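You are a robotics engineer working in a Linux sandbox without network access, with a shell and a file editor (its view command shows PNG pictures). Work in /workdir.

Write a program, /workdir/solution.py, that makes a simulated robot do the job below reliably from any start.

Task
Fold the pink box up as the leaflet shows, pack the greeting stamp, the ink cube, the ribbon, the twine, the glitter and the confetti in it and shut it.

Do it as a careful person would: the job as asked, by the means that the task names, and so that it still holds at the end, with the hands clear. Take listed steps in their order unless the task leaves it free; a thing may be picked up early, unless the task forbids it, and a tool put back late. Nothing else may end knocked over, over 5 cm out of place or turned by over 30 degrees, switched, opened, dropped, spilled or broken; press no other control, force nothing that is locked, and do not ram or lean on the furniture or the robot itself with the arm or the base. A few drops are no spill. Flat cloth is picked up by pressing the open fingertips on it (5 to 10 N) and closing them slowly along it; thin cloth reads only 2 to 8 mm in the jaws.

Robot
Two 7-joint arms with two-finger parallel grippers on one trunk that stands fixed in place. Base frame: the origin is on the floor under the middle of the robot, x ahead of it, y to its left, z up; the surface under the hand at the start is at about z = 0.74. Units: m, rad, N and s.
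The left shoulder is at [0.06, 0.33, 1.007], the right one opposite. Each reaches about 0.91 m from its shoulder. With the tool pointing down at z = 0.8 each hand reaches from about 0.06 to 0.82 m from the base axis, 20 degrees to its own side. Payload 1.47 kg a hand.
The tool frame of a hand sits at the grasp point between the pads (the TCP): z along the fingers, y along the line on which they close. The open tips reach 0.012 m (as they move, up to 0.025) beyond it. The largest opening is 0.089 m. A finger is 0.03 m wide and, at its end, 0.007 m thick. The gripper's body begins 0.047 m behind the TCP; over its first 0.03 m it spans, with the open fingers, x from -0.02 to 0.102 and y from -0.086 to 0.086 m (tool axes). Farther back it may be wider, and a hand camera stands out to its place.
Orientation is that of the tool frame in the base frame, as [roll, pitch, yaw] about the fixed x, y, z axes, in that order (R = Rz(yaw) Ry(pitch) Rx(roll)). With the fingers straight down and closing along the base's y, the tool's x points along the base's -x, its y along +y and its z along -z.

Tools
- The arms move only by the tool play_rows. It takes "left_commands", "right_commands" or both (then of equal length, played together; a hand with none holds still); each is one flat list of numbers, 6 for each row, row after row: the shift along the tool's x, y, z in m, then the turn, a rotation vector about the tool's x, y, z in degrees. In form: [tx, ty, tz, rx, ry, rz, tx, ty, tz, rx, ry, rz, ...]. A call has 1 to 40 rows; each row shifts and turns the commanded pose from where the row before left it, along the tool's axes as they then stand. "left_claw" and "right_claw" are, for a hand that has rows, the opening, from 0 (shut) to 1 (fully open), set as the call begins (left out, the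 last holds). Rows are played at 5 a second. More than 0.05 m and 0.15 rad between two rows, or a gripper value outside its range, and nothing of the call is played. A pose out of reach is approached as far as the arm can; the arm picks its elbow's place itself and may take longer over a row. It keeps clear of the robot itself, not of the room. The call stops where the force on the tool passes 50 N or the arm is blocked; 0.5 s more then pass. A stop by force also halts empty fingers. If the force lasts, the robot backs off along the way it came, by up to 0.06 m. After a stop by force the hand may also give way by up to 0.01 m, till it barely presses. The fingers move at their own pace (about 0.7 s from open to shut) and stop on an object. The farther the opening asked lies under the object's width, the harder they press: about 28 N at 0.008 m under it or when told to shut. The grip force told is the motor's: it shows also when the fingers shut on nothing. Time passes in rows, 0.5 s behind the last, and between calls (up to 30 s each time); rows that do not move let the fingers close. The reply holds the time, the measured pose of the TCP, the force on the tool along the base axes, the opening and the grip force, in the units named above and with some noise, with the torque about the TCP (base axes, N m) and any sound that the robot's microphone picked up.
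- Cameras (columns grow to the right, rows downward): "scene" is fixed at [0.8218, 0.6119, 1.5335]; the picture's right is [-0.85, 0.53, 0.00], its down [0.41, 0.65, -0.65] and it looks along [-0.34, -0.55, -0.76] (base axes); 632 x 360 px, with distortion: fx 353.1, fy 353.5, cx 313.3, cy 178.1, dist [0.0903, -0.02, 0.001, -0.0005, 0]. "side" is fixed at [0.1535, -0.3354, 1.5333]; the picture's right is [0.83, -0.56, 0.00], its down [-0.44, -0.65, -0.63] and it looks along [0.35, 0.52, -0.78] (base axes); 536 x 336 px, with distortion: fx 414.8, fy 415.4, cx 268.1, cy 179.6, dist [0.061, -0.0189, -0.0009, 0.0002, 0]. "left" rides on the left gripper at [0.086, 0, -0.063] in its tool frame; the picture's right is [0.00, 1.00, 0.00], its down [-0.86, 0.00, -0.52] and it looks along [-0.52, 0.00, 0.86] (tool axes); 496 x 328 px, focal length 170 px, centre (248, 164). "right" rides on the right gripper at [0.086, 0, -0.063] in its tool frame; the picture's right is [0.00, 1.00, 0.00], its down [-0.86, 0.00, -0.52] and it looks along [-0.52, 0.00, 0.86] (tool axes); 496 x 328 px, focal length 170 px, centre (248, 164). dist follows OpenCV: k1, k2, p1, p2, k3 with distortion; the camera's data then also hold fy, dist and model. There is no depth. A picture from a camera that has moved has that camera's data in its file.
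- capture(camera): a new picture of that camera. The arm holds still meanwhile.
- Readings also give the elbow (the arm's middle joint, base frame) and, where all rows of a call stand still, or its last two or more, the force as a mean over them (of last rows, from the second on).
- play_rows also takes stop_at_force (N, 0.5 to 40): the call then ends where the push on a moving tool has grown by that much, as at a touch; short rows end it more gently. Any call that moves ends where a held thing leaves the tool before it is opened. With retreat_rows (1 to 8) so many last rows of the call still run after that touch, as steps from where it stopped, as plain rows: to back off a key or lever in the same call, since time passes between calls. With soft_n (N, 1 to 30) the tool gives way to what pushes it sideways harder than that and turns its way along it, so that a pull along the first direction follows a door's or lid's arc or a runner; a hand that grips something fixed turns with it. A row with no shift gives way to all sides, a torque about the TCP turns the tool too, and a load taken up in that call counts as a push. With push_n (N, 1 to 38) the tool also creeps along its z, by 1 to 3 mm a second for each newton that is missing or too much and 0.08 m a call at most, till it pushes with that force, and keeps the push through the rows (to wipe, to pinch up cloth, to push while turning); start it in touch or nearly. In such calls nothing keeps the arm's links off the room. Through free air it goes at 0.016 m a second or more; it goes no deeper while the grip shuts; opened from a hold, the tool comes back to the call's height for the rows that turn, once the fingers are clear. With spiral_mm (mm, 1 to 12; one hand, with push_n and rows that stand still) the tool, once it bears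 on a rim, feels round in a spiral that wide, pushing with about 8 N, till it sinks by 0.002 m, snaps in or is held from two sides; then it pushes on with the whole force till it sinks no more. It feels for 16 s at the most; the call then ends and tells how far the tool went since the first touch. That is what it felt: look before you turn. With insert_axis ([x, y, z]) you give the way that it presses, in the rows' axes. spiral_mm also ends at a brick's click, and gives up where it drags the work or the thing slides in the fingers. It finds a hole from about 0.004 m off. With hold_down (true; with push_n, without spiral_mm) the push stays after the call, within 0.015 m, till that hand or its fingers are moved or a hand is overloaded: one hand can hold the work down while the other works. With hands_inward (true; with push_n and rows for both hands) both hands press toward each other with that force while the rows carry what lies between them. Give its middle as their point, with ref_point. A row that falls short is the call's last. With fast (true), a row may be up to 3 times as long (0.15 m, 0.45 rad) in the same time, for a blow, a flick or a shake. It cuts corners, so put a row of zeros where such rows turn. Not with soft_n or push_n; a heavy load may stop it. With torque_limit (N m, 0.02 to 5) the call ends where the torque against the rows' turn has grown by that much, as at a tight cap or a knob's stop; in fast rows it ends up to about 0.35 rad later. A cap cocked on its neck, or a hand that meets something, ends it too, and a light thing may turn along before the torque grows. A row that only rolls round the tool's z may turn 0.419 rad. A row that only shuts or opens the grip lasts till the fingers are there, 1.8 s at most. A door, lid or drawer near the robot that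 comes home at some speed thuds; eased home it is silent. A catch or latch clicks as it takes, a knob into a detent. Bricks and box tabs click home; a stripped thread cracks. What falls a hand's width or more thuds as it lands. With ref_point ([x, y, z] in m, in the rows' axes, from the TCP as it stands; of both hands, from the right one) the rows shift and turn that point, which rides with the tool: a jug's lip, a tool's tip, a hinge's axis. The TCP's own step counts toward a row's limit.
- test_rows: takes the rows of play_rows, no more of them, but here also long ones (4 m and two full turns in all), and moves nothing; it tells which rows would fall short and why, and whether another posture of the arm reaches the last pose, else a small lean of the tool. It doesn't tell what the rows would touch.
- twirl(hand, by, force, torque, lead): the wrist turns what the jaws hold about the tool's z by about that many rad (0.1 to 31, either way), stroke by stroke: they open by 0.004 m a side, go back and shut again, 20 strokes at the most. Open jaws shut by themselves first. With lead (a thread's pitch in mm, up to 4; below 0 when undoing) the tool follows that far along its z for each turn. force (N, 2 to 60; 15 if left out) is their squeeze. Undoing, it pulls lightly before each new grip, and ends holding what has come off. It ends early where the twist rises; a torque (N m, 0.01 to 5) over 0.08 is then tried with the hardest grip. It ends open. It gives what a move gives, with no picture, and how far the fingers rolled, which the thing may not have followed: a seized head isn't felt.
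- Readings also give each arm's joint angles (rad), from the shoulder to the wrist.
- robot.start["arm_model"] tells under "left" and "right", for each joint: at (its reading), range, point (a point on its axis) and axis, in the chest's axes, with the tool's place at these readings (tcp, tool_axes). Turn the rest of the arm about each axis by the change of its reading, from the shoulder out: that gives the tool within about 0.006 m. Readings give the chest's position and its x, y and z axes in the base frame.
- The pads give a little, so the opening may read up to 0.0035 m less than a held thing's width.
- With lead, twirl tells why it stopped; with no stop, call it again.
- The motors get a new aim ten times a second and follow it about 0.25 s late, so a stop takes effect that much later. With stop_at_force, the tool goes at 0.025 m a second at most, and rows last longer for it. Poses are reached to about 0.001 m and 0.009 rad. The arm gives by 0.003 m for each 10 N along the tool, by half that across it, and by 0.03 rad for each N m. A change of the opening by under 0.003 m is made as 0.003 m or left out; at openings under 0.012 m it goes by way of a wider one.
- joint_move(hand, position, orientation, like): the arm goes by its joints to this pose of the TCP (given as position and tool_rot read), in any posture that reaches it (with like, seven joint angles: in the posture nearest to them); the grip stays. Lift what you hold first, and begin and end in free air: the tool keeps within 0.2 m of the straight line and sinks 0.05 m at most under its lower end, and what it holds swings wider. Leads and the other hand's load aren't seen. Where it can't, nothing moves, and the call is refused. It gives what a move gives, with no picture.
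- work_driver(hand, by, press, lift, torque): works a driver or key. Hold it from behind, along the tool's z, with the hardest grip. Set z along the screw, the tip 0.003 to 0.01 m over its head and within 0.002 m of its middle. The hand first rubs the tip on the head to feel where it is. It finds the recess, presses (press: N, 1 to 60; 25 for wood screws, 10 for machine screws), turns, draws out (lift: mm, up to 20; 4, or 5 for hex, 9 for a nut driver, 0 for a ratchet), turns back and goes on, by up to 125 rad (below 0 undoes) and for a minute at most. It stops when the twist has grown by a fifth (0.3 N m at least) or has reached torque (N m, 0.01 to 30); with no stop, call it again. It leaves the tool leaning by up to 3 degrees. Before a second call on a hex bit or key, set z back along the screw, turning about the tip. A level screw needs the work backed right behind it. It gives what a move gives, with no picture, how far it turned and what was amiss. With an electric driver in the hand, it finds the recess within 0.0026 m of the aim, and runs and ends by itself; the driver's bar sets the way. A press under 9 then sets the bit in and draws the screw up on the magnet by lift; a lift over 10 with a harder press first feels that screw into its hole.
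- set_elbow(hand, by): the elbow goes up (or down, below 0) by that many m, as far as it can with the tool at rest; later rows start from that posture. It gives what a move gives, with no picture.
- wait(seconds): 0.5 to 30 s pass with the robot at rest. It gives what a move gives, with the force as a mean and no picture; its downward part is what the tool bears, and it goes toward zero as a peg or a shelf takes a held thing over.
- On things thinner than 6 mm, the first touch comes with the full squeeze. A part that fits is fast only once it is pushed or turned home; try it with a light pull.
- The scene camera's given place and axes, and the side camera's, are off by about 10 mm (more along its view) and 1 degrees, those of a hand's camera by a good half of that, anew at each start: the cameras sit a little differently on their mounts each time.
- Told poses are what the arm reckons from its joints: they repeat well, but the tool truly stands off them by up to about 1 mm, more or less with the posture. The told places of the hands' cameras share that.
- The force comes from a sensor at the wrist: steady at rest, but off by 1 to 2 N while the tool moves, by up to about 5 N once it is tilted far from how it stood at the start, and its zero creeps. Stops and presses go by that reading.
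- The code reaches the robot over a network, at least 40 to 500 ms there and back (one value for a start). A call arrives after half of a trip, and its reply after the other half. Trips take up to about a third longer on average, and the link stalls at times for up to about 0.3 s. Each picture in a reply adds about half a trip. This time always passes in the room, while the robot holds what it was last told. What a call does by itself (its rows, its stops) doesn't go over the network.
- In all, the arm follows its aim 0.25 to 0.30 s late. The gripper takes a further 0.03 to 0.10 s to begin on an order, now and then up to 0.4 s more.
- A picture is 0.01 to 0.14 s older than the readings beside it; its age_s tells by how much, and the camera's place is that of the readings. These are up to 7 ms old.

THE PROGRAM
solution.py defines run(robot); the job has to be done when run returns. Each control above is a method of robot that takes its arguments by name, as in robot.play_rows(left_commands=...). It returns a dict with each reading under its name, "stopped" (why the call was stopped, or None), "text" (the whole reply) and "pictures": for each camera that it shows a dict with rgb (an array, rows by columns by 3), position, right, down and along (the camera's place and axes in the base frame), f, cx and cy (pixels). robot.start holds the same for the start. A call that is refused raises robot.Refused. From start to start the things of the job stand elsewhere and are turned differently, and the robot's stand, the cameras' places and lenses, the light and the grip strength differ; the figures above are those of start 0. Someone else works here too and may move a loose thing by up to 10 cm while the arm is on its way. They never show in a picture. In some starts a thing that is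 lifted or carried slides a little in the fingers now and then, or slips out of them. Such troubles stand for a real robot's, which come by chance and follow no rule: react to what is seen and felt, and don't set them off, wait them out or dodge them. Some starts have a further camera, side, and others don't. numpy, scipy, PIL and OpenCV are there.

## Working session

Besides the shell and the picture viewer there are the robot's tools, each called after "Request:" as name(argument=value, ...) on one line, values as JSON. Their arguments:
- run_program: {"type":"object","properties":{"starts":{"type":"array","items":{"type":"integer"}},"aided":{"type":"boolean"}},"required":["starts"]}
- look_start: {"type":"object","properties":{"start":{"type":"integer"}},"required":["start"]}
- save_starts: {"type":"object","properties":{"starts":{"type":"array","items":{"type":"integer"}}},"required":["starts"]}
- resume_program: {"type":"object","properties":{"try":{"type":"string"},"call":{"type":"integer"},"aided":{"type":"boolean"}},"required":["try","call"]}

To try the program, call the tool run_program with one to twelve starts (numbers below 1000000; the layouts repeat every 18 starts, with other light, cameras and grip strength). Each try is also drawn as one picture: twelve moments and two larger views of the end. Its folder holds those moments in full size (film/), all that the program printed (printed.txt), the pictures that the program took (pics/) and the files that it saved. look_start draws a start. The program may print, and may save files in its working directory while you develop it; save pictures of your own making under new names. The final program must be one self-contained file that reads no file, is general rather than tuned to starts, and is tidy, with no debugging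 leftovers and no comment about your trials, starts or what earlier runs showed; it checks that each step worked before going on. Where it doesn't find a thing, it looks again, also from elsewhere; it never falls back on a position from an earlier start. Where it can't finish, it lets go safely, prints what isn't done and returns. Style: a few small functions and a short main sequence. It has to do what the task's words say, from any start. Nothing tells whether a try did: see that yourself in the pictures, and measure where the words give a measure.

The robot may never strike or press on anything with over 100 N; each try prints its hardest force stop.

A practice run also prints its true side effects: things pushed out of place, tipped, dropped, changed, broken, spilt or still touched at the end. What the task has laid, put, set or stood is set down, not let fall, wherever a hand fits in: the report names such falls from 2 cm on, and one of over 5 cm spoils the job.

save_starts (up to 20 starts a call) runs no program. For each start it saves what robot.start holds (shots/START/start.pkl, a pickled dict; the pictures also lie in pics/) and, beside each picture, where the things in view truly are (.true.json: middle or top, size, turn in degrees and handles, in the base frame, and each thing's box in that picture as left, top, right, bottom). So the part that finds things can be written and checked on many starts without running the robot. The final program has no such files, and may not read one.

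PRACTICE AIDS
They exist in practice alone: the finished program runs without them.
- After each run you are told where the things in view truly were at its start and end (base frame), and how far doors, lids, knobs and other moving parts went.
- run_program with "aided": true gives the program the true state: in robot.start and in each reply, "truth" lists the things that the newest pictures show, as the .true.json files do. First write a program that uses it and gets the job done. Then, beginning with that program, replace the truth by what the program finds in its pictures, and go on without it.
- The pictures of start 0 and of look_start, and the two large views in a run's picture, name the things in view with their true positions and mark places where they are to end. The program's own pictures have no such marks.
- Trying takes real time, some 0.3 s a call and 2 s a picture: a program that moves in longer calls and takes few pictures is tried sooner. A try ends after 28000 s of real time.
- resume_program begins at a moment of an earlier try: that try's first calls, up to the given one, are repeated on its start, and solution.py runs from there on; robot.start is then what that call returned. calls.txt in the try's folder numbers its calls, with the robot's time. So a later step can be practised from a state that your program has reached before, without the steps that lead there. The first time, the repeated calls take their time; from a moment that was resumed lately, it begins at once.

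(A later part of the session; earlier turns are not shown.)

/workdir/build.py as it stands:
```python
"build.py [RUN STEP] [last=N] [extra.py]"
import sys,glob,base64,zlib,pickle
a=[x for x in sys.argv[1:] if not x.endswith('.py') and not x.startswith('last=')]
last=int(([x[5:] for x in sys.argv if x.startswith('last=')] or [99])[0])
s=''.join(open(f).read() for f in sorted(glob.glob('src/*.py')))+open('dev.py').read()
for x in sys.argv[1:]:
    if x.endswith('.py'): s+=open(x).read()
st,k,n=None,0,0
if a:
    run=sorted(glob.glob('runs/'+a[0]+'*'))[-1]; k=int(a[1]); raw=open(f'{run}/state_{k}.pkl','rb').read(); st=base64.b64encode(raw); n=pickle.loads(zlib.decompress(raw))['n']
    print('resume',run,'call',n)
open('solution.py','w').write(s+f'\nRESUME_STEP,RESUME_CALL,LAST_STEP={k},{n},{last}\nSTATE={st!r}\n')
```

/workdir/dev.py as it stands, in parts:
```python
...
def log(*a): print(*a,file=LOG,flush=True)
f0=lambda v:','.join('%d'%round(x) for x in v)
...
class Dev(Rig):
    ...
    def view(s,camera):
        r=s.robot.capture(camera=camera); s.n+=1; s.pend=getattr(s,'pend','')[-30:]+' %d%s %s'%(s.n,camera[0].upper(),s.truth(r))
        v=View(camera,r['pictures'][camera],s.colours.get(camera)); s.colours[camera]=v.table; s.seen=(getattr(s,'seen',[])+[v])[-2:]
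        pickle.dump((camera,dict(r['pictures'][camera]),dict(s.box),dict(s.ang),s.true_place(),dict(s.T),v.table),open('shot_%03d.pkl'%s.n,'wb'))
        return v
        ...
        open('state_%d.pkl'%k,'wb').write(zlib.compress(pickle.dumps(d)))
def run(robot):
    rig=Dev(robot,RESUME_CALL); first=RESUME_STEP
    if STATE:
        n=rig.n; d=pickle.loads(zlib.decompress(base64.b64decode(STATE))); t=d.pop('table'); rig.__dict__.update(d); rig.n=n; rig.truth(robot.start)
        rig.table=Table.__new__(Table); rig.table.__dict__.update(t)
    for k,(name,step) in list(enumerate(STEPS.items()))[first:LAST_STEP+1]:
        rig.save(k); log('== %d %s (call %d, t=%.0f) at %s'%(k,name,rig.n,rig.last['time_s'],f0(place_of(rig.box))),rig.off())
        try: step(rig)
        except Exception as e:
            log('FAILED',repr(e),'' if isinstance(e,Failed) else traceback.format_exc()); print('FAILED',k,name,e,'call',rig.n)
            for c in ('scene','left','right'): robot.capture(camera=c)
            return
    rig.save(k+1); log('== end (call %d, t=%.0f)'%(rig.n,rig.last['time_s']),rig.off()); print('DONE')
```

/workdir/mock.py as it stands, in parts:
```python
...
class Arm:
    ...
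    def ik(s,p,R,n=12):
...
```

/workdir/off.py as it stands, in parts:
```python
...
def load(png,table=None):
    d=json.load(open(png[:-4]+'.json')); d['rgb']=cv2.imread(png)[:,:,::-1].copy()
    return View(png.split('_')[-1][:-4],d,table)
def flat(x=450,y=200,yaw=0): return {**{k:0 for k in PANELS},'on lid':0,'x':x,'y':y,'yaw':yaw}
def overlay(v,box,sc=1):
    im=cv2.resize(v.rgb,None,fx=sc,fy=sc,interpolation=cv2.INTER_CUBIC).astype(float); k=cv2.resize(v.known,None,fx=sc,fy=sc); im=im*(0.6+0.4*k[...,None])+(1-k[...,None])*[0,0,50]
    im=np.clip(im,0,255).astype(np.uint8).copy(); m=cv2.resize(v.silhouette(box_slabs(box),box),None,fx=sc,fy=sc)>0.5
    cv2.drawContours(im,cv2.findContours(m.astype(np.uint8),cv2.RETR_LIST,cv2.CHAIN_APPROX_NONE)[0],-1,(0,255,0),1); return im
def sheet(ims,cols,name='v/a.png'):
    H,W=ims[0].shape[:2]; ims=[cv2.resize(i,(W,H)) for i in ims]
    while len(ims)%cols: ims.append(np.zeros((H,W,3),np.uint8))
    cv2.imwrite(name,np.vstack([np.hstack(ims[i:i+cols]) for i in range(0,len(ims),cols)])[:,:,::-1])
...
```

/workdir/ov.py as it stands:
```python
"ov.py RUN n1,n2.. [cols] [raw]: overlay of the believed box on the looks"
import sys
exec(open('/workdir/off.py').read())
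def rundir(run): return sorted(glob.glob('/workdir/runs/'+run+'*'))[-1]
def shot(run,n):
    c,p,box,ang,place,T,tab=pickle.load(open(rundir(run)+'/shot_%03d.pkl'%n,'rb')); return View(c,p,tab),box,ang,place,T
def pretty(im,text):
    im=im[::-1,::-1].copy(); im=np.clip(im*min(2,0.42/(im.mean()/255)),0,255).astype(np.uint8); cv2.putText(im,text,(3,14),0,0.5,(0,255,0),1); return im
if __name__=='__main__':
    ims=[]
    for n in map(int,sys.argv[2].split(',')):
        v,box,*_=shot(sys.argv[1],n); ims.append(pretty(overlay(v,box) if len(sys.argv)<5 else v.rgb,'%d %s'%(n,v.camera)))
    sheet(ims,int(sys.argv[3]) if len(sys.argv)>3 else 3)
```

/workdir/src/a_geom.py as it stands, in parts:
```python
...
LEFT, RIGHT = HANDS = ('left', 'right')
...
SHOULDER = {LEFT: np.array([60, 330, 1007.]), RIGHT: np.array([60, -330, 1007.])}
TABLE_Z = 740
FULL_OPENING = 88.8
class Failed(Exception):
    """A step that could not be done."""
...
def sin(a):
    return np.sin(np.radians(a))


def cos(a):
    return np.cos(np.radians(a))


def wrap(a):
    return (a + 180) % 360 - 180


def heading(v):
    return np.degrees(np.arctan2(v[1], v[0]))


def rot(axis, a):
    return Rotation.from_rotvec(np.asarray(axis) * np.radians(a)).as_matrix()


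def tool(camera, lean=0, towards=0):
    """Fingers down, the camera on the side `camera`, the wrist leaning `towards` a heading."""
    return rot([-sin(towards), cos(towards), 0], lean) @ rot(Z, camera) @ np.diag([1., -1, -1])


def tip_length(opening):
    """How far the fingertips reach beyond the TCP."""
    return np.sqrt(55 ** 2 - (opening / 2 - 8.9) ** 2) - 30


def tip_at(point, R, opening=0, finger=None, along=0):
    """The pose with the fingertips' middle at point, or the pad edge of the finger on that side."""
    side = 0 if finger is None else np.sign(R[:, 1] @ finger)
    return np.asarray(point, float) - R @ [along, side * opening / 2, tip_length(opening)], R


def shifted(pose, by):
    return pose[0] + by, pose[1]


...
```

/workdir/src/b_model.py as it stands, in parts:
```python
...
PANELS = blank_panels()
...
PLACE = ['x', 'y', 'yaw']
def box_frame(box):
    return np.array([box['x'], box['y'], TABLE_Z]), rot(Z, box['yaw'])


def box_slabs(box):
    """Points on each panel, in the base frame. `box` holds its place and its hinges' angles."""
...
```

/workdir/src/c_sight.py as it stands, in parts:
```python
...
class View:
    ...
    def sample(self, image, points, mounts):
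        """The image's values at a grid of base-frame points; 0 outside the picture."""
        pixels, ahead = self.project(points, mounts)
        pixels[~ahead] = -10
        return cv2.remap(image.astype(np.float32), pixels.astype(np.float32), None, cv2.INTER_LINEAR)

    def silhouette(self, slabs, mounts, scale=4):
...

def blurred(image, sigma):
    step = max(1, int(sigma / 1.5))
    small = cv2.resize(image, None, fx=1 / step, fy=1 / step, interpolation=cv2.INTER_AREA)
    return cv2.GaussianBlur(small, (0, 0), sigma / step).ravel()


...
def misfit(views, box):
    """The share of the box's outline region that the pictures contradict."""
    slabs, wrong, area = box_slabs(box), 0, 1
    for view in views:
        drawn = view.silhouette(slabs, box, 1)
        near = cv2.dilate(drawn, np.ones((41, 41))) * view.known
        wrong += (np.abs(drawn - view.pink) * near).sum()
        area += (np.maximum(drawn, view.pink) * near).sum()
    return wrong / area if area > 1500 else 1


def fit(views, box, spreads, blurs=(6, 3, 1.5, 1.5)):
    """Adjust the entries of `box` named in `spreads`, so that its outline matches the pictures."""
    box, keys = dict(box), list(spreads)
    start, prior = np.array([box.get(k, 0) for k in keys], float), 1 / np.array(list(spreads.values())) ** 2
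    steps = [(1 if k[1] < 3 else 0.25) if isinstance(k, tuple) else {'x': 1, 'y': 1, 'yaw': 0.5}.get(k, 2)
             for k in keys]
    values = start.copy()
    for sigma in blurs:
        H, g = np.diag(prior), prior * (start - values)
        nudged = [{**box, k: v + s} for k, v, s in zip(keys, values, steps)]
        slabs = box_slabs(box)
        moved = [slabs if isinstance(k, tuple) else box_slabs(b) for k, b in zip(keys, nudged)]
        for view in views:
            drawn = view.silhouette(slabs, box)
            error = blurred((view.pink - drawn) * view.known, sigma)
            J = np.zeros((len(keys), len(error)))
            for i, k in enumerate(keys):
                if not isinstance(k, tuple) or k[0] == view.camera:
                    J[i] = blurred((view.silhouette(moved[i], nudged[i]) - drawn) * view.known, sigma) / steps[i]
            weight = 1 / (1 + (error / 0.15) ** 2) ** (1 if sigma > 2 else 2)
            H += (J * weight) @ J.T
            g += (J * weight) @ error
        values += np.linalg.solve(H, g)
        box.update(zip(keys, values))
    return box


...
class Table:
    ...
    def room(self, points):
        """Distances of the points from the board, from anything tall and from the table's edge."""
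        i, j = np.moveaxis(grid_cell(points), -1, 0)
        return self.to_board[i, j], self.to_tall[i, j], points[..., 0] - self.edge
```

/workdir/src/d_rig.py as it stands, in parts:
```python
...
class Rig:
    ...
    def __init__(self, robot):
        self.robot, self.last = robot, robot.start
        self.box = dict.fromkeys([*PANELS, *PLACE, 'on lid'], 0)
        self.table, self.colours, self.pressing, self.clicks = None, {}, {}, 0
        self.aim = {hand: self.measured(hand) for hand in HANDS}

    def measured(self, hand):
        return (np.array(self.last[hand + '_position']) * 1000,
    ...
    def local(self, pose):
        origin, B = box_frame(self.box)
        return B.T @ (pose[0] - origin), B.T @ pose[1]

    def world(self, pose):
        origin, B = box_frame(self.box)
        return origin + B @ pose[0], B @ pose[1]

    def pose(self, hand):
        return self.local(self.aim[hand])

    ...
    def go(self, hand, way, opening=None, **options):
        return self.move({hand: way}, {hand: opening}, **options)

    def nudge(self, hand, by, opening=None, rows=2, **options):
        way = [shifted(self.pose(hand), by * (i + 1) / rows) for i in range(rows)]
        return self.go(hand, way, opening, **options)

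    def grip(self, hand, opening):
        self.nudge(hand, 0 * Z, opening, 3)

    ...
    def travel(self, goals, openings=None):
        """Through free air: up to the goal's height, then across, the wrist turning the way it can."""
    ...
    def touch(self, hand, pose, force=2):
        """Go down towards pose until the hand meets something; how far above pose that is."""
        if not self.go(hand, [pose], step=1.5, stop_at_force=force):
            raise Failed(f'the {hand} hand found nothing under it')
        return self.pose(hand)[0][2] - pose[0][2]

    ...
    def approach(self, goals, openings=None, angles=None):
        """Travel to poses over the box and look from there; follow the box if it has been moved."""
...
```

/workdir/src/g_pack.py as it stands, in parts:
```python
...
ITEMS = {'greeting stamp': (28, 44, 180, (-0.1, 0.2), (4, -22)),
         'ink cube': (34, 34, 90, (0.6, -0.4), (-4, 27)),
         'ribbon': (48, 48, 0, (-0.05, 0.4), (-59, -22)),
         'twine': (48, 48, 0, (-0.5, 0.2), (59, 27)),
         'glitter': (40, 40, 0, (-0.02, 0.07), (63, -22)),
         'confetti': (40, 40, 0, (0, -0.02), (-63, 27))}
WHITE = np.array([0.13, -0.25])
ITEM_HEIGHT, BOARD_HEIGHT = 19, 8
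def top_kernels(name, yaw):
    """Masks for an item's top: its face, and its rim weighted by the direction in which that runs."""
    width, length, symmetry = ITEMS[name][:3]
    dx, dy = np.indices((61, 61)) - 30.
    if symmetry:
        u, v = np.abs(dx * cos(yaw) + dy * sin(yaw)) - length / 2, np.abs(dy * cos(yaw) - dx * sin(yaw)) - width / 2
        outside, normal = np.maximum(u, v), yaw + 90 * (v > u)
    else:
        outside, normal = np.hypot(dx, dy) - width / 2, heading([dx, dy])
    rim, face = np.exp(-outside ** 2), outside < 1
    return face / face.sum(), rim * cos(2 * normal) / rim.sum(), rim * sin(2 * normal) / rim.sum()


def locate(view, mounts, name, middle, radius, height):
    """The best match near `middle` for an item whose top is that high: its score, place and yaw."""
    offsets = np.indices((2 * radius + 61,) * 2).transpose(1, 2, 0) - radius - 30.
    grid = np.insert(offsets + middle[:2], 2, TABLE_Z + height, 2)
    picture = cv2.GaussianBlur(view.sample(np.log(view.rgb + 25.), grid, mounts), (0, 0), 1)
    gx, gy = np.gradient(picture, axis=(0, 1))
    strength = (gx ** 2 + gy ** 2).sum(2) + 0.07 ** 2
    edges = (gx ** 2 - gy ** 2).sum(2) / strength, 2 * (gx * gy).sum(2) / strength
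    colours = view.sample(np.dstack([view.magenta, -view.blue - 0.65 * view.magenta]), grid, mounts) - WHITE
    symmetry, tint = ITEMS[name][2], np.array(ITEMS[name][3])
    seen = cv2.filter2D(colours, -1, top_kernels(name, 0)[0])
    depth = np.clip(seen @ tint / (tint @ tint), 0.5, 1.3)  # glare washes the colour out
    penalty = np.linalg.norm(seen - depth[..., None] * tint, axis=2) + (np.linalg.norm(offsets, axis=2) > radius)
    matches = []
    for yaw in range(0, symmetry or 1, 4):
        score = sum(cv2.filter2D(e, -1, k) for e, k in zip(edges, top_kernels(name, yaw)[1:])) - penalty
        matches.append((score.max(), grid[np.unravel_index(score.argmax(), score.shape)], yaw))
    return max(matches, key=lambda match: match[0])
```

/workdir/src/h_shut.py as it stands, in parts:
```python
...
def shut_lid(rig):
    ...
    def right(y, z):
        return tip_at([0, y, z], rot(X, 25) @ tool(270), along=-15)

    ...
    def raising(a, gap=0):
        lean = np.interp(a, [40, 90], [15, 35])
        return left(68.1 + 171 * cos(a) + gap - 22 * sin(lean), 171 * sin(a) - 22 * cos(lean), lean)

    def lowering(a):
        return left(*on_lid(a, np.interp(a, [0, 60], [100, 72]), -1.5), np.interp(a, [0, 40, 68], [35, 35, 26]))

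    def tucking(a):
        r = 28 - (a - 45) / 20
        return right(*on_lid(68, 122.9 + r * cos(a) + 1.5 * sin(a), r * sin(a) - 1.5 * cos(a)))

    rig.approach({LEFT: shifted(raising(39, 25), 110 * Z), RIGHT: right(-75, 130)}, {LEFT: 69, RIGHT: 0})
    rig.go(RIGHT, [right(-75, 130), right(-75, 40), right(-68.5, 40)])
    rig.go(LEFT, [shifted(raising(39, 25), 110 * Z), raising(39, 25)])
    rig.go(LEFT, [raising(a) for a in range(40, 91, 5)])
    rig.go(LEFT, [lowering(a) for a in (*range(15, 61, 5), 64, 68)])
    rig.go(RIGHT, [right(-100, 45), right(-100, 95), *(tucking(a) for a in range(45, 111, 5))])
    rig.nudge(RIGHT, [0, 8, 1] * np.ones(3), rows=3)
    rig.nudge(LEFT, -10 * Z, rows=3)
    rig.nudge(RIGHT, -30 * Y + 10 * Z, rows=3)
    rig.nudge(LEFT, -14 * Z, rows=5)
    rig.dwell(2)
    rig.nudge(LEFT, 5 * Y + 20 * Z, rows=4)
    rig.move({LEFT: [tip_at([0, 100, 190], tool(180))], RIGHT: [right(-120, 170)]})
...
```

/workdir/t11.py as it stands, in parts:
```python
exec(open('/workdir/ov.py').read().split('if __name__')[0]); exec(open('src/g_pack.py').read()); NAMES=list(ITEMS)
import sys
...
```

```bash
cd /workdir; python3 - <<'E'
s=open('src/g_pack.py').read()
s=s.replace("(-0.02, 0.07), (63","(-0.03, 0.16), (63")
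s=s.replace("outside < 1\n","outside < 2\n")
s=s.replace("""    picture = cv2.GaussianBlur(view.sample(np.log(view.rgb + 25.), grid, mounts), (0, 0), 1)
    gx, gy = np.gradient(picture, axis=(0, 1))
""","""    colours = view.sample(np.dstack([view.magenta, -view.blue - 0.65 * view.magenta]), grid, mounts) - WHITE
    picture = np.dstack([view.sample(np.log(view.rgb + 25.), grid, mounts), colours[..., 0]])
    gx, gy = np.gradient(cv2.GaussianBlur(picture, (0, 0), 1), axis=(0, 1))
""")
s=s.replace("""    colours = view.sample(np.dstack([view.magenta, -view.blue - 0.65 * view.magenta]), grid, mounts) - WHITE
    symmetry""","    symmetry")
s=s.replace("penalty = np.linalg.norm(seen - depth[..., None] * tint, axis=2) + ","penalty = np.linalg.norm(seen - depth[..., None] * tint, axis=2) * (2 if tint @ tint < 0.04 else 1)\n    penalty += ")
open('src/g_pack.py','w').write(s)
E
python3 t11.py
```

```text
greeting stamp 23 1.15s [0.54, 0.74, 0.76, 0.8, 0.84] [0.47, 0.9, 1.2, 2.69, 5.5] [0.0, 0.0, 1.0, 1.0, 2.0] 
    10/2:0.38(true -0.00)gli67 11/2:0.36(true -0.00)ink72 15/3:0.38(true -0.00)gre73 27/6:0.52(true -0.00)rib11 38/236:0.42(true -0.00)rib8 39/247:0.39(true -0.00)con58 40/258:0.38(true -0.00)twi125 41/269:0.44(true -0.00)con122 42/280:0.41(true -0.00)ink107
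ink cube 27 0.58s [0.51, 0.59, 0.73, 0.79, 0.81] [0.17, 0.5, 1.5, 2.57, 3.86] [0.0, 0.0, 1.0, 1.0, 2.0] 
    3/0:0.05(true -0.62)gre31 10/2:0.14(true -0.62)gli1 11/2:-0.02(true -0.62)twi42 23/5:0.15(true -0.62)gli1 27/6:0.12(true -0.62)rib101
ribbon 24 0.14s [0.39, 0.71, 0.79, 0.86, 0.89] [0.33, 0.59, 1.25, 2.06, 2.63] [0.0, 0.0, 0.0, 0.0, 0.0] 
    3/0:0.16(true -0.05)gre65 11/2:0.63(true -0.10)twi0 15/3:0.34(true -0.10)twi1 21/5:0.41(true -0.10)twi3 38/236:0.37(true 0.33)twi1 40/258:0.47(true -0.10)gli4 41/269:0.36(true -0.10)gli4 42/280:0.20(true -0.10)con5
twine 26 0.13s [0.51, 0.64, 0.8, 0.85, 0.89] [0.24, 0.52, 1.67, 3.51, 5.02] [0.0, 0.0, 0.0, 0.0, 0.0] 
    3/0:0.10(true -0.19)gre16 22/5:0.60(true 0.04)rib0 26/6:0.62(true 0.17)rib1 27/6:0.17(true -0.19)rib1 41/269:0.34(true -0.19)gli4 42/280:0.19(true -0.19)con5
glitter 26 0.11s [0.56, 0.66, 0.73, 0.77, 0.79] [0.47, 1.01, 1.8, 2.54, 3.44] [0.0, 0.0, 0.0, 0.0, 0.0] 
    3/0:0.32(true 0.10)gre6 11/2:0.12(true -0.20)twi81 15/3:0.49(true -0.20)con0 21/5:0.60(true 0.19)con0 27/6:0.27(true -0.05)rib17 42/280:0.71(true -0.20)con1
confetti 23 0.11s [0.67, 0.75, 0.81, 0.84, 0.86] [0.47, 0.91, 1.41, 2.71, 4.06] [0.0, 0.0, 0.0, 0.0, 0.0] 
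    1/0:0.76(true 0.73)gli2 3/0:0.20(true -0.58)gre6 4/1:0.82(true 0.74)gli2 10/2:0.68(true 0.19)gli1 11/2:0.06(true -0.19)twi43 23/5:0.71(true -0.23)gli1 27/6:0.05(true -0.58)rib44 32/8:0.84(true 0.82)gli0 39/247:0.58(true 0.41)gli2
```

```bash
cd /workdir; cat > t12.py <<'E'
exec(open('off.py').read()); exec(open('src/g_pack.py').read())
from mock import Arm
S=pickle.load(open('shots/22/start.pkl','rb'))
for lean in (0,8,16):
  for z in (10,60,110,190):
    arm=Arm(S['arm_model'][RIGHT],np.array(S['chest position'])); arm.q=np.array([0,0.5,0,1.7,0,1.2,2.0])
    for r in range(560,860,5):
        p,R=tip_at([60+r,-330,740+z],tool(120,lean,180),60); e=arm.ik(p/1000,R,40)
        if e>1 or arm.q[3]<0.55: break
    print(lean,z,r-5,arm.q.round(2),end=' | ')
  print()
for n in range(18):
    T={t['name']:t for f in glob.glob(f'shots/{n}/pics/*.true.json') for t in json.load(open(f))['things']}
    o=[]
    for k in ITEMS:
        if k in T:
            d=np.array(T[k]['centre'])*1000-SHOULDER[RIGHT]; o.append('%s %d/%d'%(k[:3],np.hypot(*d[:2]),heading(d))+('(%d)'%((T[k]['yaw']-heading(d)+90)%180-90) if ITEMS[k][2] else ''))
    print(n,*o)
E
python3 t12.py
```

```text
0 10 555 [ 1.   1.5 -1.5  1.8  1.5  1.5  3. ] | 0 60 555 [ 1.   1.5 -1.7  1.8  1.5  1.6  3. ] | 0 110 555 [ 1.   1.5 -1.8  1.8  1.5  1.8  3. ] | 0 190 555 [ 0.9  1.5 -2.   1.6  1.5  2.   3. ] | 
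8 10 555 [ 1.1  1.3 -1.4  1.9  1.5  1.2  3. ] | 8 60 555 [ 1.1  1.4 -1.6  1.9  1.5  1.4  3. ] | 8 110 555 [ 1.1  1.4 -1.7  1.9  1.5  1.6  3. ] | 8 190 555 [ 1.1  1.4 -1.9  1.8  1.5  1.8  3. ] | 
16 10 555 [ 1.1  1.1 -1.3  2.1  1.6  0.9  3. ] | 16 60 555 [ 1.2  1.2 -1.5  2.1  1.5  1.1  3. ] | 16 110 555 [ 1.2  1.3 -1.6  2.   1.5  1.3  3. ] | 16 190 555 [ 1.3  1.1 -1.7  2.   1.3  1.3  3. ] | 
0 gre 509/31(59) ink 465/22(54) rib 660/22 twi 623/14 gli 583/26 con 540/18
1 gre 442/25(-31) ink 372/33(-53) rib 362/2 twi 274/7 gli 398/14 con 319/22
2 gre 700/13(69) ink 740/19(49) rib 546/22 twi 605/29 gli 620/16 con 672/23
3 gre 605/21(-85) ink 610/29(72) rib 427/21 twi 440/33 gli 517/21 con 528/31
4 gre 422/-3(12) ink 511/-1(-3) rib 439/20 twi 527/17 gli 418/8 con 510/7
5 gre 522/34(89) ink 525/24(85) rib 699/32 twi 698/24 gli 610/33 con 608/24
6 gre 464/24(-81) ink 481/13(-84) rib 642/25 twi 651/17 gli 552/25 con 563/15
7 gre 626/6(-57) ink 586/14(-79) rib 473/-3 twi 425/6 gli 551/1 con 509/10
8 gre 443/3(71) ink 482/13(47) rib 289/17 twi 354/29 gli 362/8 con 415/19
9 gre 558/15(-86) ink 565/24(70) rib 381/16 twi 397/29 gli 470/15 con 483/26
10 gre 508/8(7) ink 598/9(-7) rib 536/28 twi 624/25 gli 511/18 con 602/17
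11 gre 635/14(-10) ink 547/16(-26) rib 610/-1 twi 518/-1 gli 619/6 con 529/8
12 gre 672/14(81) ink 693/21(60) rib 500/18 twi 536/28 gli 585/15 con 616/24
13 gre 611/8(60) ink 664/15(39) rib 479/21 twi 552/27 gli 541/14 con 606/20
14 gre 495/6(-6) ink 584/4(-18) rib 561/24 twi 642/19 gli 519/15 con 605/12
15 gre 504/5(76) ink 537/14(53) rib 341/15 twi 396/27 gli 421/9 con 465/19
16 gre 427/31(-20) ink 347/37(-40) rib 383/7 twi 291/7 gli 399/20 con 311/24
17 gre 650/13(-87) ink 656/21(70) rib 472/15 twi 490/26 gli 562/14 con 576/23
```

```bash
cd /workdir; sed -i 's/\[0,0.5,0,1.7,0,1.2,2.0\]/[0,0.5,0,1.7,0,1.2,-2.0]/; s/arm.q\[3\]<0.55/arm.q[3]<0.45/' t12.py; python3 t12.py | head -3
```

```text
0 10 725 [-0.   1.4  0.1  0.4 -0.1  1.3 -2.1] | 0 60 720 [-0.   1.3  0.1  0.4 -0.1  1.4 -2.1] | 0 110 715 [-0.   1.2  0.1  0.4 -0.1  1.5 -2.1] | 0 190 695 [-0.   1.1  0.1  0.4 -0.1  1.6 -2.1] | 
8 10 760 [-0.   1.4  0.1  0.4 -0.1  1.2 -2.1] | 8 60 755 [-0.   1.3  0.1  0.4 -0.1  1.3 -2.1] | 8 110 750 [-0.   1.2  0.1  0.4 -0.1  1.4 -2.1] | 8 190 735 [-0.   1.1  0.1  0.4 -0.1  1.5 -2.1] | 
16 10 795 [-0.   1.4  0.1  0.5 -0.1  1.  -2.1] | 16 60 795 [-0.   1.3  0.1  0.5 -0.1  1.1 -2.1] | 16 110 790 [-0.   1.3  0.1  0.4 -0.1  1.2 -2.1] | 16 190 775 [-0.   1.1  0.1  0.4 -0.1  1.3 -2.1] | 
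```

```bash
cd /workdir; cat > t13.py <<'E'
exec(open('/workdir/ov.py').read().split('if __name__')[0]); exec(open('src/g_pack.py').read())
for n,name in ((230,'greeting stamp'),(252,'ribbon'),(263,'twine'),(274,'glitter'),(285,'confetti')):
    v,box,ang,place,T=shot('040',n); c=np.array(T[name]['centre'])*1000
    s,p,yaw=locate(v,box,name,c+[3,4,0],18,c[2]+9.5-740); print(name,'%.2f'%s,p-c,yaw,T[name]['yaw'])
    o=[]
    for k in ITEMS:
        c=np.array(T[k]['centre'])*1000
        if c[2]<754: s,p,yaw=locate(v,box,k,c,15,22); o.append('%s %.2f %s'%(k[:3],s,(p-c)[:2]))
    print('   in box',*o)
E
python3 t13.py
```

```text
greeting stamp 0.55 [2.  1.  9.5] 8 4.0
   in box
ribbon 0.70 [ 2.  -1.   9.5] 0 -6.0
   in box gre 0.65 [ 2. -1.]
twine 0.78 [1.  0.  9.5] 0 12.0
   in box gre 0.66 [2. 0.] rib 0.83 [0. 1.]
glitter 0.46 [ 4.  -4.   9.5] 0 11.0
   in box gre 0.65 [ 2. -1.] rib 0.82 [1. 2.] twi -0.11 [-14.   3.]
confetti 0.29 [ 3.  -3.   9.5] 0 -4.0
   in box gre 0.72 [ 2. -1.] rib 0.83 [1. 0.] twi 0.90 [ 3. -2.] gli 0.84 [ 1. -1.]
```

```bash
cd /workdir; python3 - <<'E'
s=open('src/g_pack.py').read()
s=s.replace("def locate(view, mounts, name, middle, radius, height):","def locate(view, mounts, name, middle, radius, height, others=()):")
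s=s.replace("""    matches = []
""","""    for place in others:
        penalty += np.linalg.norm((grid - place)[..., :2], axis=2) < 20
    matches = []
""")
s+='''def in_box(rig, place):
    return (np.abs(rig.local((place, np.eye(3)))[0][:2]) < [101, 66]).all()


def packed_places(rig):
    return [rig.world((np.array([*ITEMS[name][4], 0]), np.eye(3)))[0] for name in rig.packed]


def sight(rig, view, name, middle, radius):
    """The item's place (the middle of its top) and yaw, or None. How high its top is depends on where it lies."""
    _, place, _ = locate(view, rig.box, name, middle, radius, BOARD_HEIGHT + ITEM_HEIGHT, packed_places(rig))
    floor = 3 if in_box(rig, place) else BOARD_HEIGHT * (rig.table.room(place)[0] < 6)
    score, place, yaw = locate(view, rig.box, name, place, 10, floor + ITEM_HEIGHT, packed_places(rig))
    return (place, yaw) if score > 0.53 else None


def overlooking(rig, point, turn, height=210):
    """A pose of the right hand for a look at point, the camera `turn` from the arm's heading."""
    arm = (point - SHOULDER[RIGHT]) * [1, 1, 0]
    camera, reach = heading(arm) + turn, np.linalg.norm(arm)
    over = SHOULDER[RIGHT] + arm * np.clip(reach, 330, 660) / reach + 25 * rot(Z, camera) @ X
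    return rig.local(tip_at([*over[:2], TABLE_Z + height], tool(camera)))


def find_item(rig, name):
    """Look over the board, the box and the table between them; note every loose item that is seen."""
    board, box = rig.table.board, box_frame(rig.box)[0]
    for turn in (110, 20):
        for point in (board, box, (board + box) / 2):
            rig.travel({RIGHT: overlooking(rig, point, turn)}, {RIGHT: FULL_OPENING})
            view = rig.view(RIGHT)
            for item in ITEMS.keys() - rig.packed:
                rig.loose[item] = sight(rig, view, item, point, 150) or rig.loose.get(item)
            if rig.loose[name]:
                return
    raise Failed(f'the {name} was not found')


def plan_grasp(rig, name):
    """The width and the hand's orientation that keep it clear of its neighbours and within reach."""
    (place, yaw), (width, length, symmetry) = rig.loose[name], ITEMS[name][:3]
    arm = (place - SHOULDER[RIGHT])[:2]
    lean = max(np.linalg.norm(arm) - 690, 0) / 4.5
    things = packed_places(rig) + [seen[0] for item, seen in rig.loose.items() if seen and item != name]
    card = np.vstack(box_slabs(rig.box))

    def gap(points, obstacles):
        return np.linalg.norm((points[:, None] - np.reshape(obstacles, (-1, 3)))[..., :2], axis=2).min(initial=999)

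    options = []
    for turn in range(0, 360, 90 if symmetry else 15):
        camera, jaws = yaw + turn, length if turn % 180 else width
        wrist, R = wrap(camera - heading(arm)), tool(camera)
        fingers = place + np.array(list(product((-14, 0, 14), (jaws / 2 + 14, -jaws / 2 - 14), [0]))) @ R.T
        body = place + np.array([(105, 0, 0), (0, 70, 0), (0, -70, 0)]) @ R.T
        cramped = [32 - gap(fingers, things), 12 - gap(fingers, card[card[:, 2] > TABLE_Z + 10]),
                   40 - gap(body, card[card[:, 2] > TABLE_Z + 60]), 25 - rig.table.room(body)[1].min()]
        cost = (np.maximum(cramped, 0).sum() + abs(wrist - 90) / 30 + (jaws - width) / 8
                + 100 * (abs(wrist) > 150) + 3 * lean * (1 - abs(cos(wrist))))
        tilt = -np.clip(lean / cos(wrist), -18, 18) if abs(cos(wrist)) > 0.4 else 0
        options.append((cost, jaws, camera - rig.box['yaw'], tilt))
    return min(options)[1:]


def pick_up(rig, name):
    """Take the item from above. Tells the width and the hand's tilt, or None if it has to be found anew."""
    for _ in range(3):
        width, camera, tilt = plan_grasp(rig, name)
        place, yaw = rig.loose[name]
        top = rig.local((place, np.eye(3)))[0]
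        rig.travel({RIGHT: tip_at([*top[:2], 100], tool(camera, tilt, camera), width)}, {RIGHT: width + 40})
        seen = rig.loose[name] = sight(rig, rig.view(RIGHT), name, place, 80)
        if not seen:
            return None
        if np.linalg.norm(seen[0] - place) < 15 and abs(wrap(4 * (seen[1] - yaw))) < 30:
            break
    top, R = rig.local((seen[0], np.eye(3)))[0], tool(camera, tilt, camera)
    opening = width + (10 if in_box(rig, place) else 20)

    def tips(z):
        return tip_at([*top[:2], z + 15 * sin(abs(tilt))], R, opening)

    rig.loose[name] = None
    rig.go(RIGHT, [tips(90), tips(top[2] + (32 if in_box(rig, place) else 8))], opening)
    if not rig.go(RIGHT, [tips(top[2] - 12)], step=4, stop_at_force=3) and rig.touch(RIGHT, tips(-5)) < 20:
        rig.nudge(RIGHT, (tip_length(width) - tip_length(opening) + 2.5) * Z)
        rig.grip(RIGHT, width - 8)
        if abs(rig.opening(RIGHT) - width) < 5:
            return width, tilt
        rig.grip(RIGHT, opening)
    rig.go(RIGHT, [tips(100)])
    return None


def put_in(rig, name, width, tilt):
    """Carry the item low over the side wall and set it down in its place. Tells whether it got there."""
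    R = tool(270, tilt, 270)

    def at(x, y, z):
        return tip_at([x, y, z + 15 * sin(abs(tilt))], R, width)

    p, Q = rig.pose(RIGHT)
    rig.go(RIGHT, [(np.array([*p[:2], at(0, 0, 64)[0][2]]), Q)])
    if p[0] > 150:
        rig.travel({RIGHT: at(190, np.clip(p[1], -30, 10), 64)})
    spot = ITEMS[name][4]
    for _ in range(3):
        rig.approach({RIGHT: at(*spot, 64)})
        rig.go(RIGHT, [at(*spot, 64)])
        if rig.opening(RIGHT) < width - 5:
            return False
        if not rig.go(RIGHT, [at(*spot, 14)], step=4, stop_at_force=3):
            rig.touch(RIGHT, at(*spot, -3))
            arrived = rig.opening(RIGHT) > width - 5
            rig.grip(RIGHT, width + 7)
            rig.go(RIGHT, [at(*spot, 90)])
            return arrived
        rig.go(RIGHT, [at(*spot, 64)])
    raise Failed(f'there is no room for the {name}')


def pack_item(rig, name):
    for _ in range(6):
        if not rig.loose.get(name):
            find_item(rig, name)
        grasp = pick_up(rig, name)
        if grasp and put_in(rig, name, *grasp):
            rig.packed.add(name)
            rig.box['packed'] = 1
            return
    raise Failed(f'the {name} could not be packed')


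def pack(rig):
    rig.travel({LEFT: tip_at([-200, 60, 200], tool(90, 10, 180))})
    for name in ITEMS:
        pack_item(rig, name)


'''
open('src/g_pack.py','w').write(s)

s=open('src/d_rig.py').read()
s=s.replace("""[*PANELS, *PLACE, 'on lid'], 0)""","""[*PANELS, *PLACE, 'on lid', 'packed'], 0)""")
s=s.replace("""        self.aim = {hand: self.measured(hand) for hand in HANDS}

    def measured""","""        self.loose, self.packed = {}, set()
        self.aim = {hand: self.measured(hand) for hand in HANDS}

    def measured""")
open('src/d_rig.py','w').write(s)

s=open('src/c_sight.py').read()
s=s.replace("""def blurred(""","""def telling(view, box):
    \"\"\"The pixels that tell card from background: those not hidden by the hands or by what is packed.\"\"\"
    if not box['packed']:
        return view.known
    origin, B = box_frame(box)
    contents = origin + np.array(list(product((-88, 88), (-50, 55), (3, 24)))) @ B.T
    return view.known * np.maximum(1 - view.silhouette([contents], box, 1), view.pink)


def blurred(""")
s=s.replace("np.ones((41, 41))) * view.known","np.ones((41, 41))) * telling(view, box)")
s=s.replace("""            drawn = view.silhouette(slabs, box)
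            error = blurred((view.pink - drawn) * view.known, sigma)""","""            drawn, known = view.silhouette(slabs, box), telling(view, box)
            error = blurred((view.pink - drawn) * known, sigma)""")
s=s.replace("- drawn) * view.known, sigma) / steps[i]","- drawn) * known, sigma) / steps[i]")
open('src/c_sight.py','w').write(s)
s=open('off.py').read().replace("'on lid':0,","'on lid':0,'packed':0,"); open('off.py','w').write(s)
s=open('dev.py').read().replace("rig.__dict__.update(d); rig.n=n;","rig.__dict__.update(d); rig.box.setdefault('packed',0); rig.n=n;")
s=s.replace("def run(robot):","""_sight=sight
def sight(rig,view,name,middle,radius):
    r=_sight(rig,view,name,middle,radius)
    if radius<100 or not r: log('  sight',rig.n,name[:4],r and name in rig.T and (f0((r[0]-np.array(rig.T[name]['centre'])*1000)[:2]),round(r[0][2]-740),round(wrap(4*(r[1]-rig.T[name]['yaw']))/4) if ITEMS[name][2] else ''))
    return r
def run(robot):""")
open('dev.py','w').write(s)
E
cat > t14.py <<'E'
exec(open('/workdir/ov.py').read().split('if __name__')[0])
vs=[]
for n in (291,292):
    v,box,ang,place,T=shot('040',n); vs.append(v)
    for p in (0,1): box['packed']=p; print(n,p,misfit([v],box))
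sheet([pretty(overlay(v,box),'') for v in vs]+[pretty((np.dstack([v.pink]*3)*telling(v,box)[...,None]*200+40*telling(v,box)[...,None]).astype(np.uint8),'') for v in vs],2)
E
python3 t14.py;  python3 build.py 040 10
```

```text
291 0 0.1668368
291 1 0.12635565
292 0 0.09026101
292 1 0.067158505
resume runs/040_start22 call 218
```

View /workdir/v/a.png

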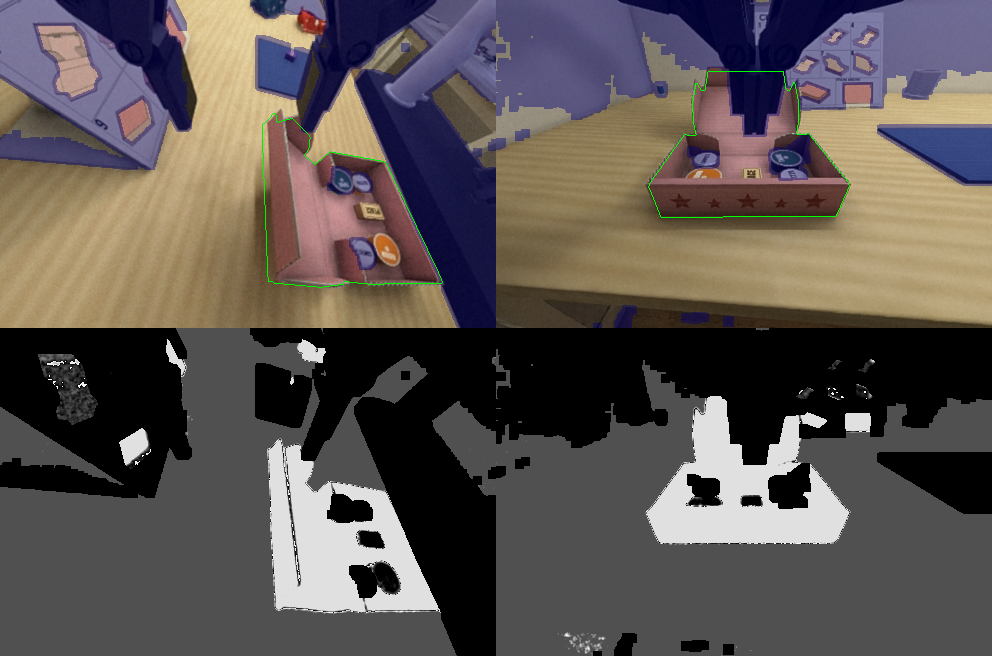

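```bash
cd /workdir; python3 - <<'E'
s=open('src/h_shut.py').read()
s=s.replace("""    rig.approach({LEFT: shifted(raising(39, 25), 110 * Z), RIGHT: right(-75, 130)}, {LEFT: 69, RIGHT: 0})
    rig.go(RIGHT, [right(-75, 130), right(-75, 40), right(-68.5, 40)])
    rig.go(LEFT, [shifted(raising(39, 25), 110 * Z), raising(39, 25)])
    rig.go(LEFT, [raising(a) for a in range(40, 91, 5)])
""","""    rig.approach({LEFT: shifted(raising(39, 25), 110 * Z), RIGHT: right(-75, 130)}, {LEFT: 69, RIGHT: 0},
                 {'back wall': (28, 35, 42)})
    start = rig.box['back wall']
    rig.go(RIGHT, [right(-75, 130), right(-75, 40), right(-68.5, 40)])
    rig.go(LEFT, [shifted(raising(start, 20), 110 * Z), raising(start, 20)])
    rig.go(LEFT, [raising(a) for a in np.linspace(start, 90, 12)])
""")
open('src/h_shut.py','w').write(s)
E
python3 build.py 040 10
```

```text
resume runs/040_start22 call 218
```

Request:
resume_program(try="040_start22", call=218, aided=true)

```text
start 22: the program ran to its end; ended at 663 s after 128 calls; force stops 0; side effects: none; picture: runs/041_start22/film.png
truly, at the start (base frame, m): pink box middle [0.463, 0.192, 0.741], turned -88.0 degrees; greeting stamp middle [0.481, -0.356, 0.757], turned 9.0 degrees; pink box inside top [0.465, 0.192, 0.743], turned -88.0 degrees; ink cube middle [0.571, -0.346, 0.757], turned -5.0 degrees; ribbon middle [0.472, -0.178, 0.757], turned -6.0 degrees; twine middle [0.564, -0.173, 0.757], turned 12.0 degrees; glitter middle [0.474, -0.268, 0.757], turned 10.0 degrees; confetti middle [0.566, -0.263, 0.757], turned -4.0 degrees; pink box right side middle [0.468, 0.067, 0.741], turned to 0.0 degrees (shut 90.0, open 0.0); pink box right back ear middle [0.557, 0.07, 0.741],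 turned to 0.0 degrees (shut 90.0, open 0.0); pink box back wall middle [0.554, 0.195, 0.741], turned to -0.0 degrees (shut 90.0, open 0.0); pink box right front ear middle [0.375, 0.064, 0.741], turned to -0.0 degrees (shut 90.0, open 0.0); pink box front wall middle [0.373, 0.189, 0.741], turned to -0.0 degrees (shut 90.0, open 0.0); pink box right lid wing middle [0.645, 0.084, 0.741], turned to 0.0 degrees (shut 90.0, open 0.0); pink box wall top middle [0.346, 0.188, 0.741], turned to -0.0 degrees (shut 90.0, open 0.0); pink box lid middle [0.639, 0.198, 0.741], turned to -0.0 degrees (shut 90.0, open 0.0)
truly, at the end (base frame, m): pink box middle [0.408, 0.178, 0.741], turned -87.0 degrees; greeting stamp middle [0.387, 0.169, 0.752], turned 93.0 degrees; pink box inside top [0.409, 0.178, 0.743], turned -87.0 degrees; ink cube middle [0.433, 0.183, 0.752], turned 94.0 degrees; ribbon middle [0.381, 0.234, 0.752], turned 72.0 degrees; twine middle [0.436, 0.121, 0.752], turned 91.0 degrees; glitter middle [0.391, 0.116, 0.752], turned 85.0 degrees; confetti middle [0.431, 0.241, 0.752], turned 90.0 degrees; pink box wall top middle [0.344, 0.174, 0.789], turned to 82.0 degrees (shut 90.0, open 0.0); pink box lid flap middle [0.352, 0.175, 0.773], turned to 88.3 degrees (shut 90.0, open 0.0); pink box front wall middle [0.341, 0.174, 0.765], turned to 89.4 degrees (shut 90.0, open 0.0); pink box inner wall middle [0.348, 0.174, 0.766], turned to 97.1 degrees (shut 90.0, open 0.0); pink box lid middle [0.415, 0.179, 0.79], turned to 91.0 degrees (shut 90.0, open 0.0); pink box back wall middle [0.475, 0.182, 0.765], turned to 87.2 degrees (shut 90.0, open 0.0); pink box right front ear middle [0.349, 0.102, 0.766], turned to 89.6 degrees (shut 90.0, open 0.0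); pink box left front ear middle [0.34, 0.247, 0.766], turned to 89.6 degrees (shut 90.0, open 0.0)
truly, parts that move: pink box right side turns from 90 (shut) to 0 (open) degrees: 0 at the start, 0 to 130.3 on the way, 88.8 at the end; pink box right back ear turns from 90 (shut) to 0 (open) degrees: 0 at the start, 0 to 172 on the way, 89.4 at the end; pink box back wall turns from 90 (shut) to 0 (open) degrees: -0 at the start, -0 to 90.5 on the way, 87.2 at the end; pink box right front ear turns from 90 (shut) to 0 (open) degrees: -0 at the start, -0 to 101.7 on the way, 89.6 at the end; pink box front wall turns from 90 (shut) to 0 (open) degrees: -0 at the start, -0 to 90.4 on the way, 89.4 at the end; pink box right lid wing turns from 90 (shut) to 0 (open) degrees: 0 at the start, 0 to 147.8 on the way, 84.6 at the end; pink box wall top turns from 90 (shut) to 0 (open) degrees: -0 at the start, -0 to 98.4 on the way, 82 at the end; pink box lid turns from 90 (shut) to 0 (open) degrees: -0 at the start, -0.8 to 91 on the way, 91 at the end
DONE
```

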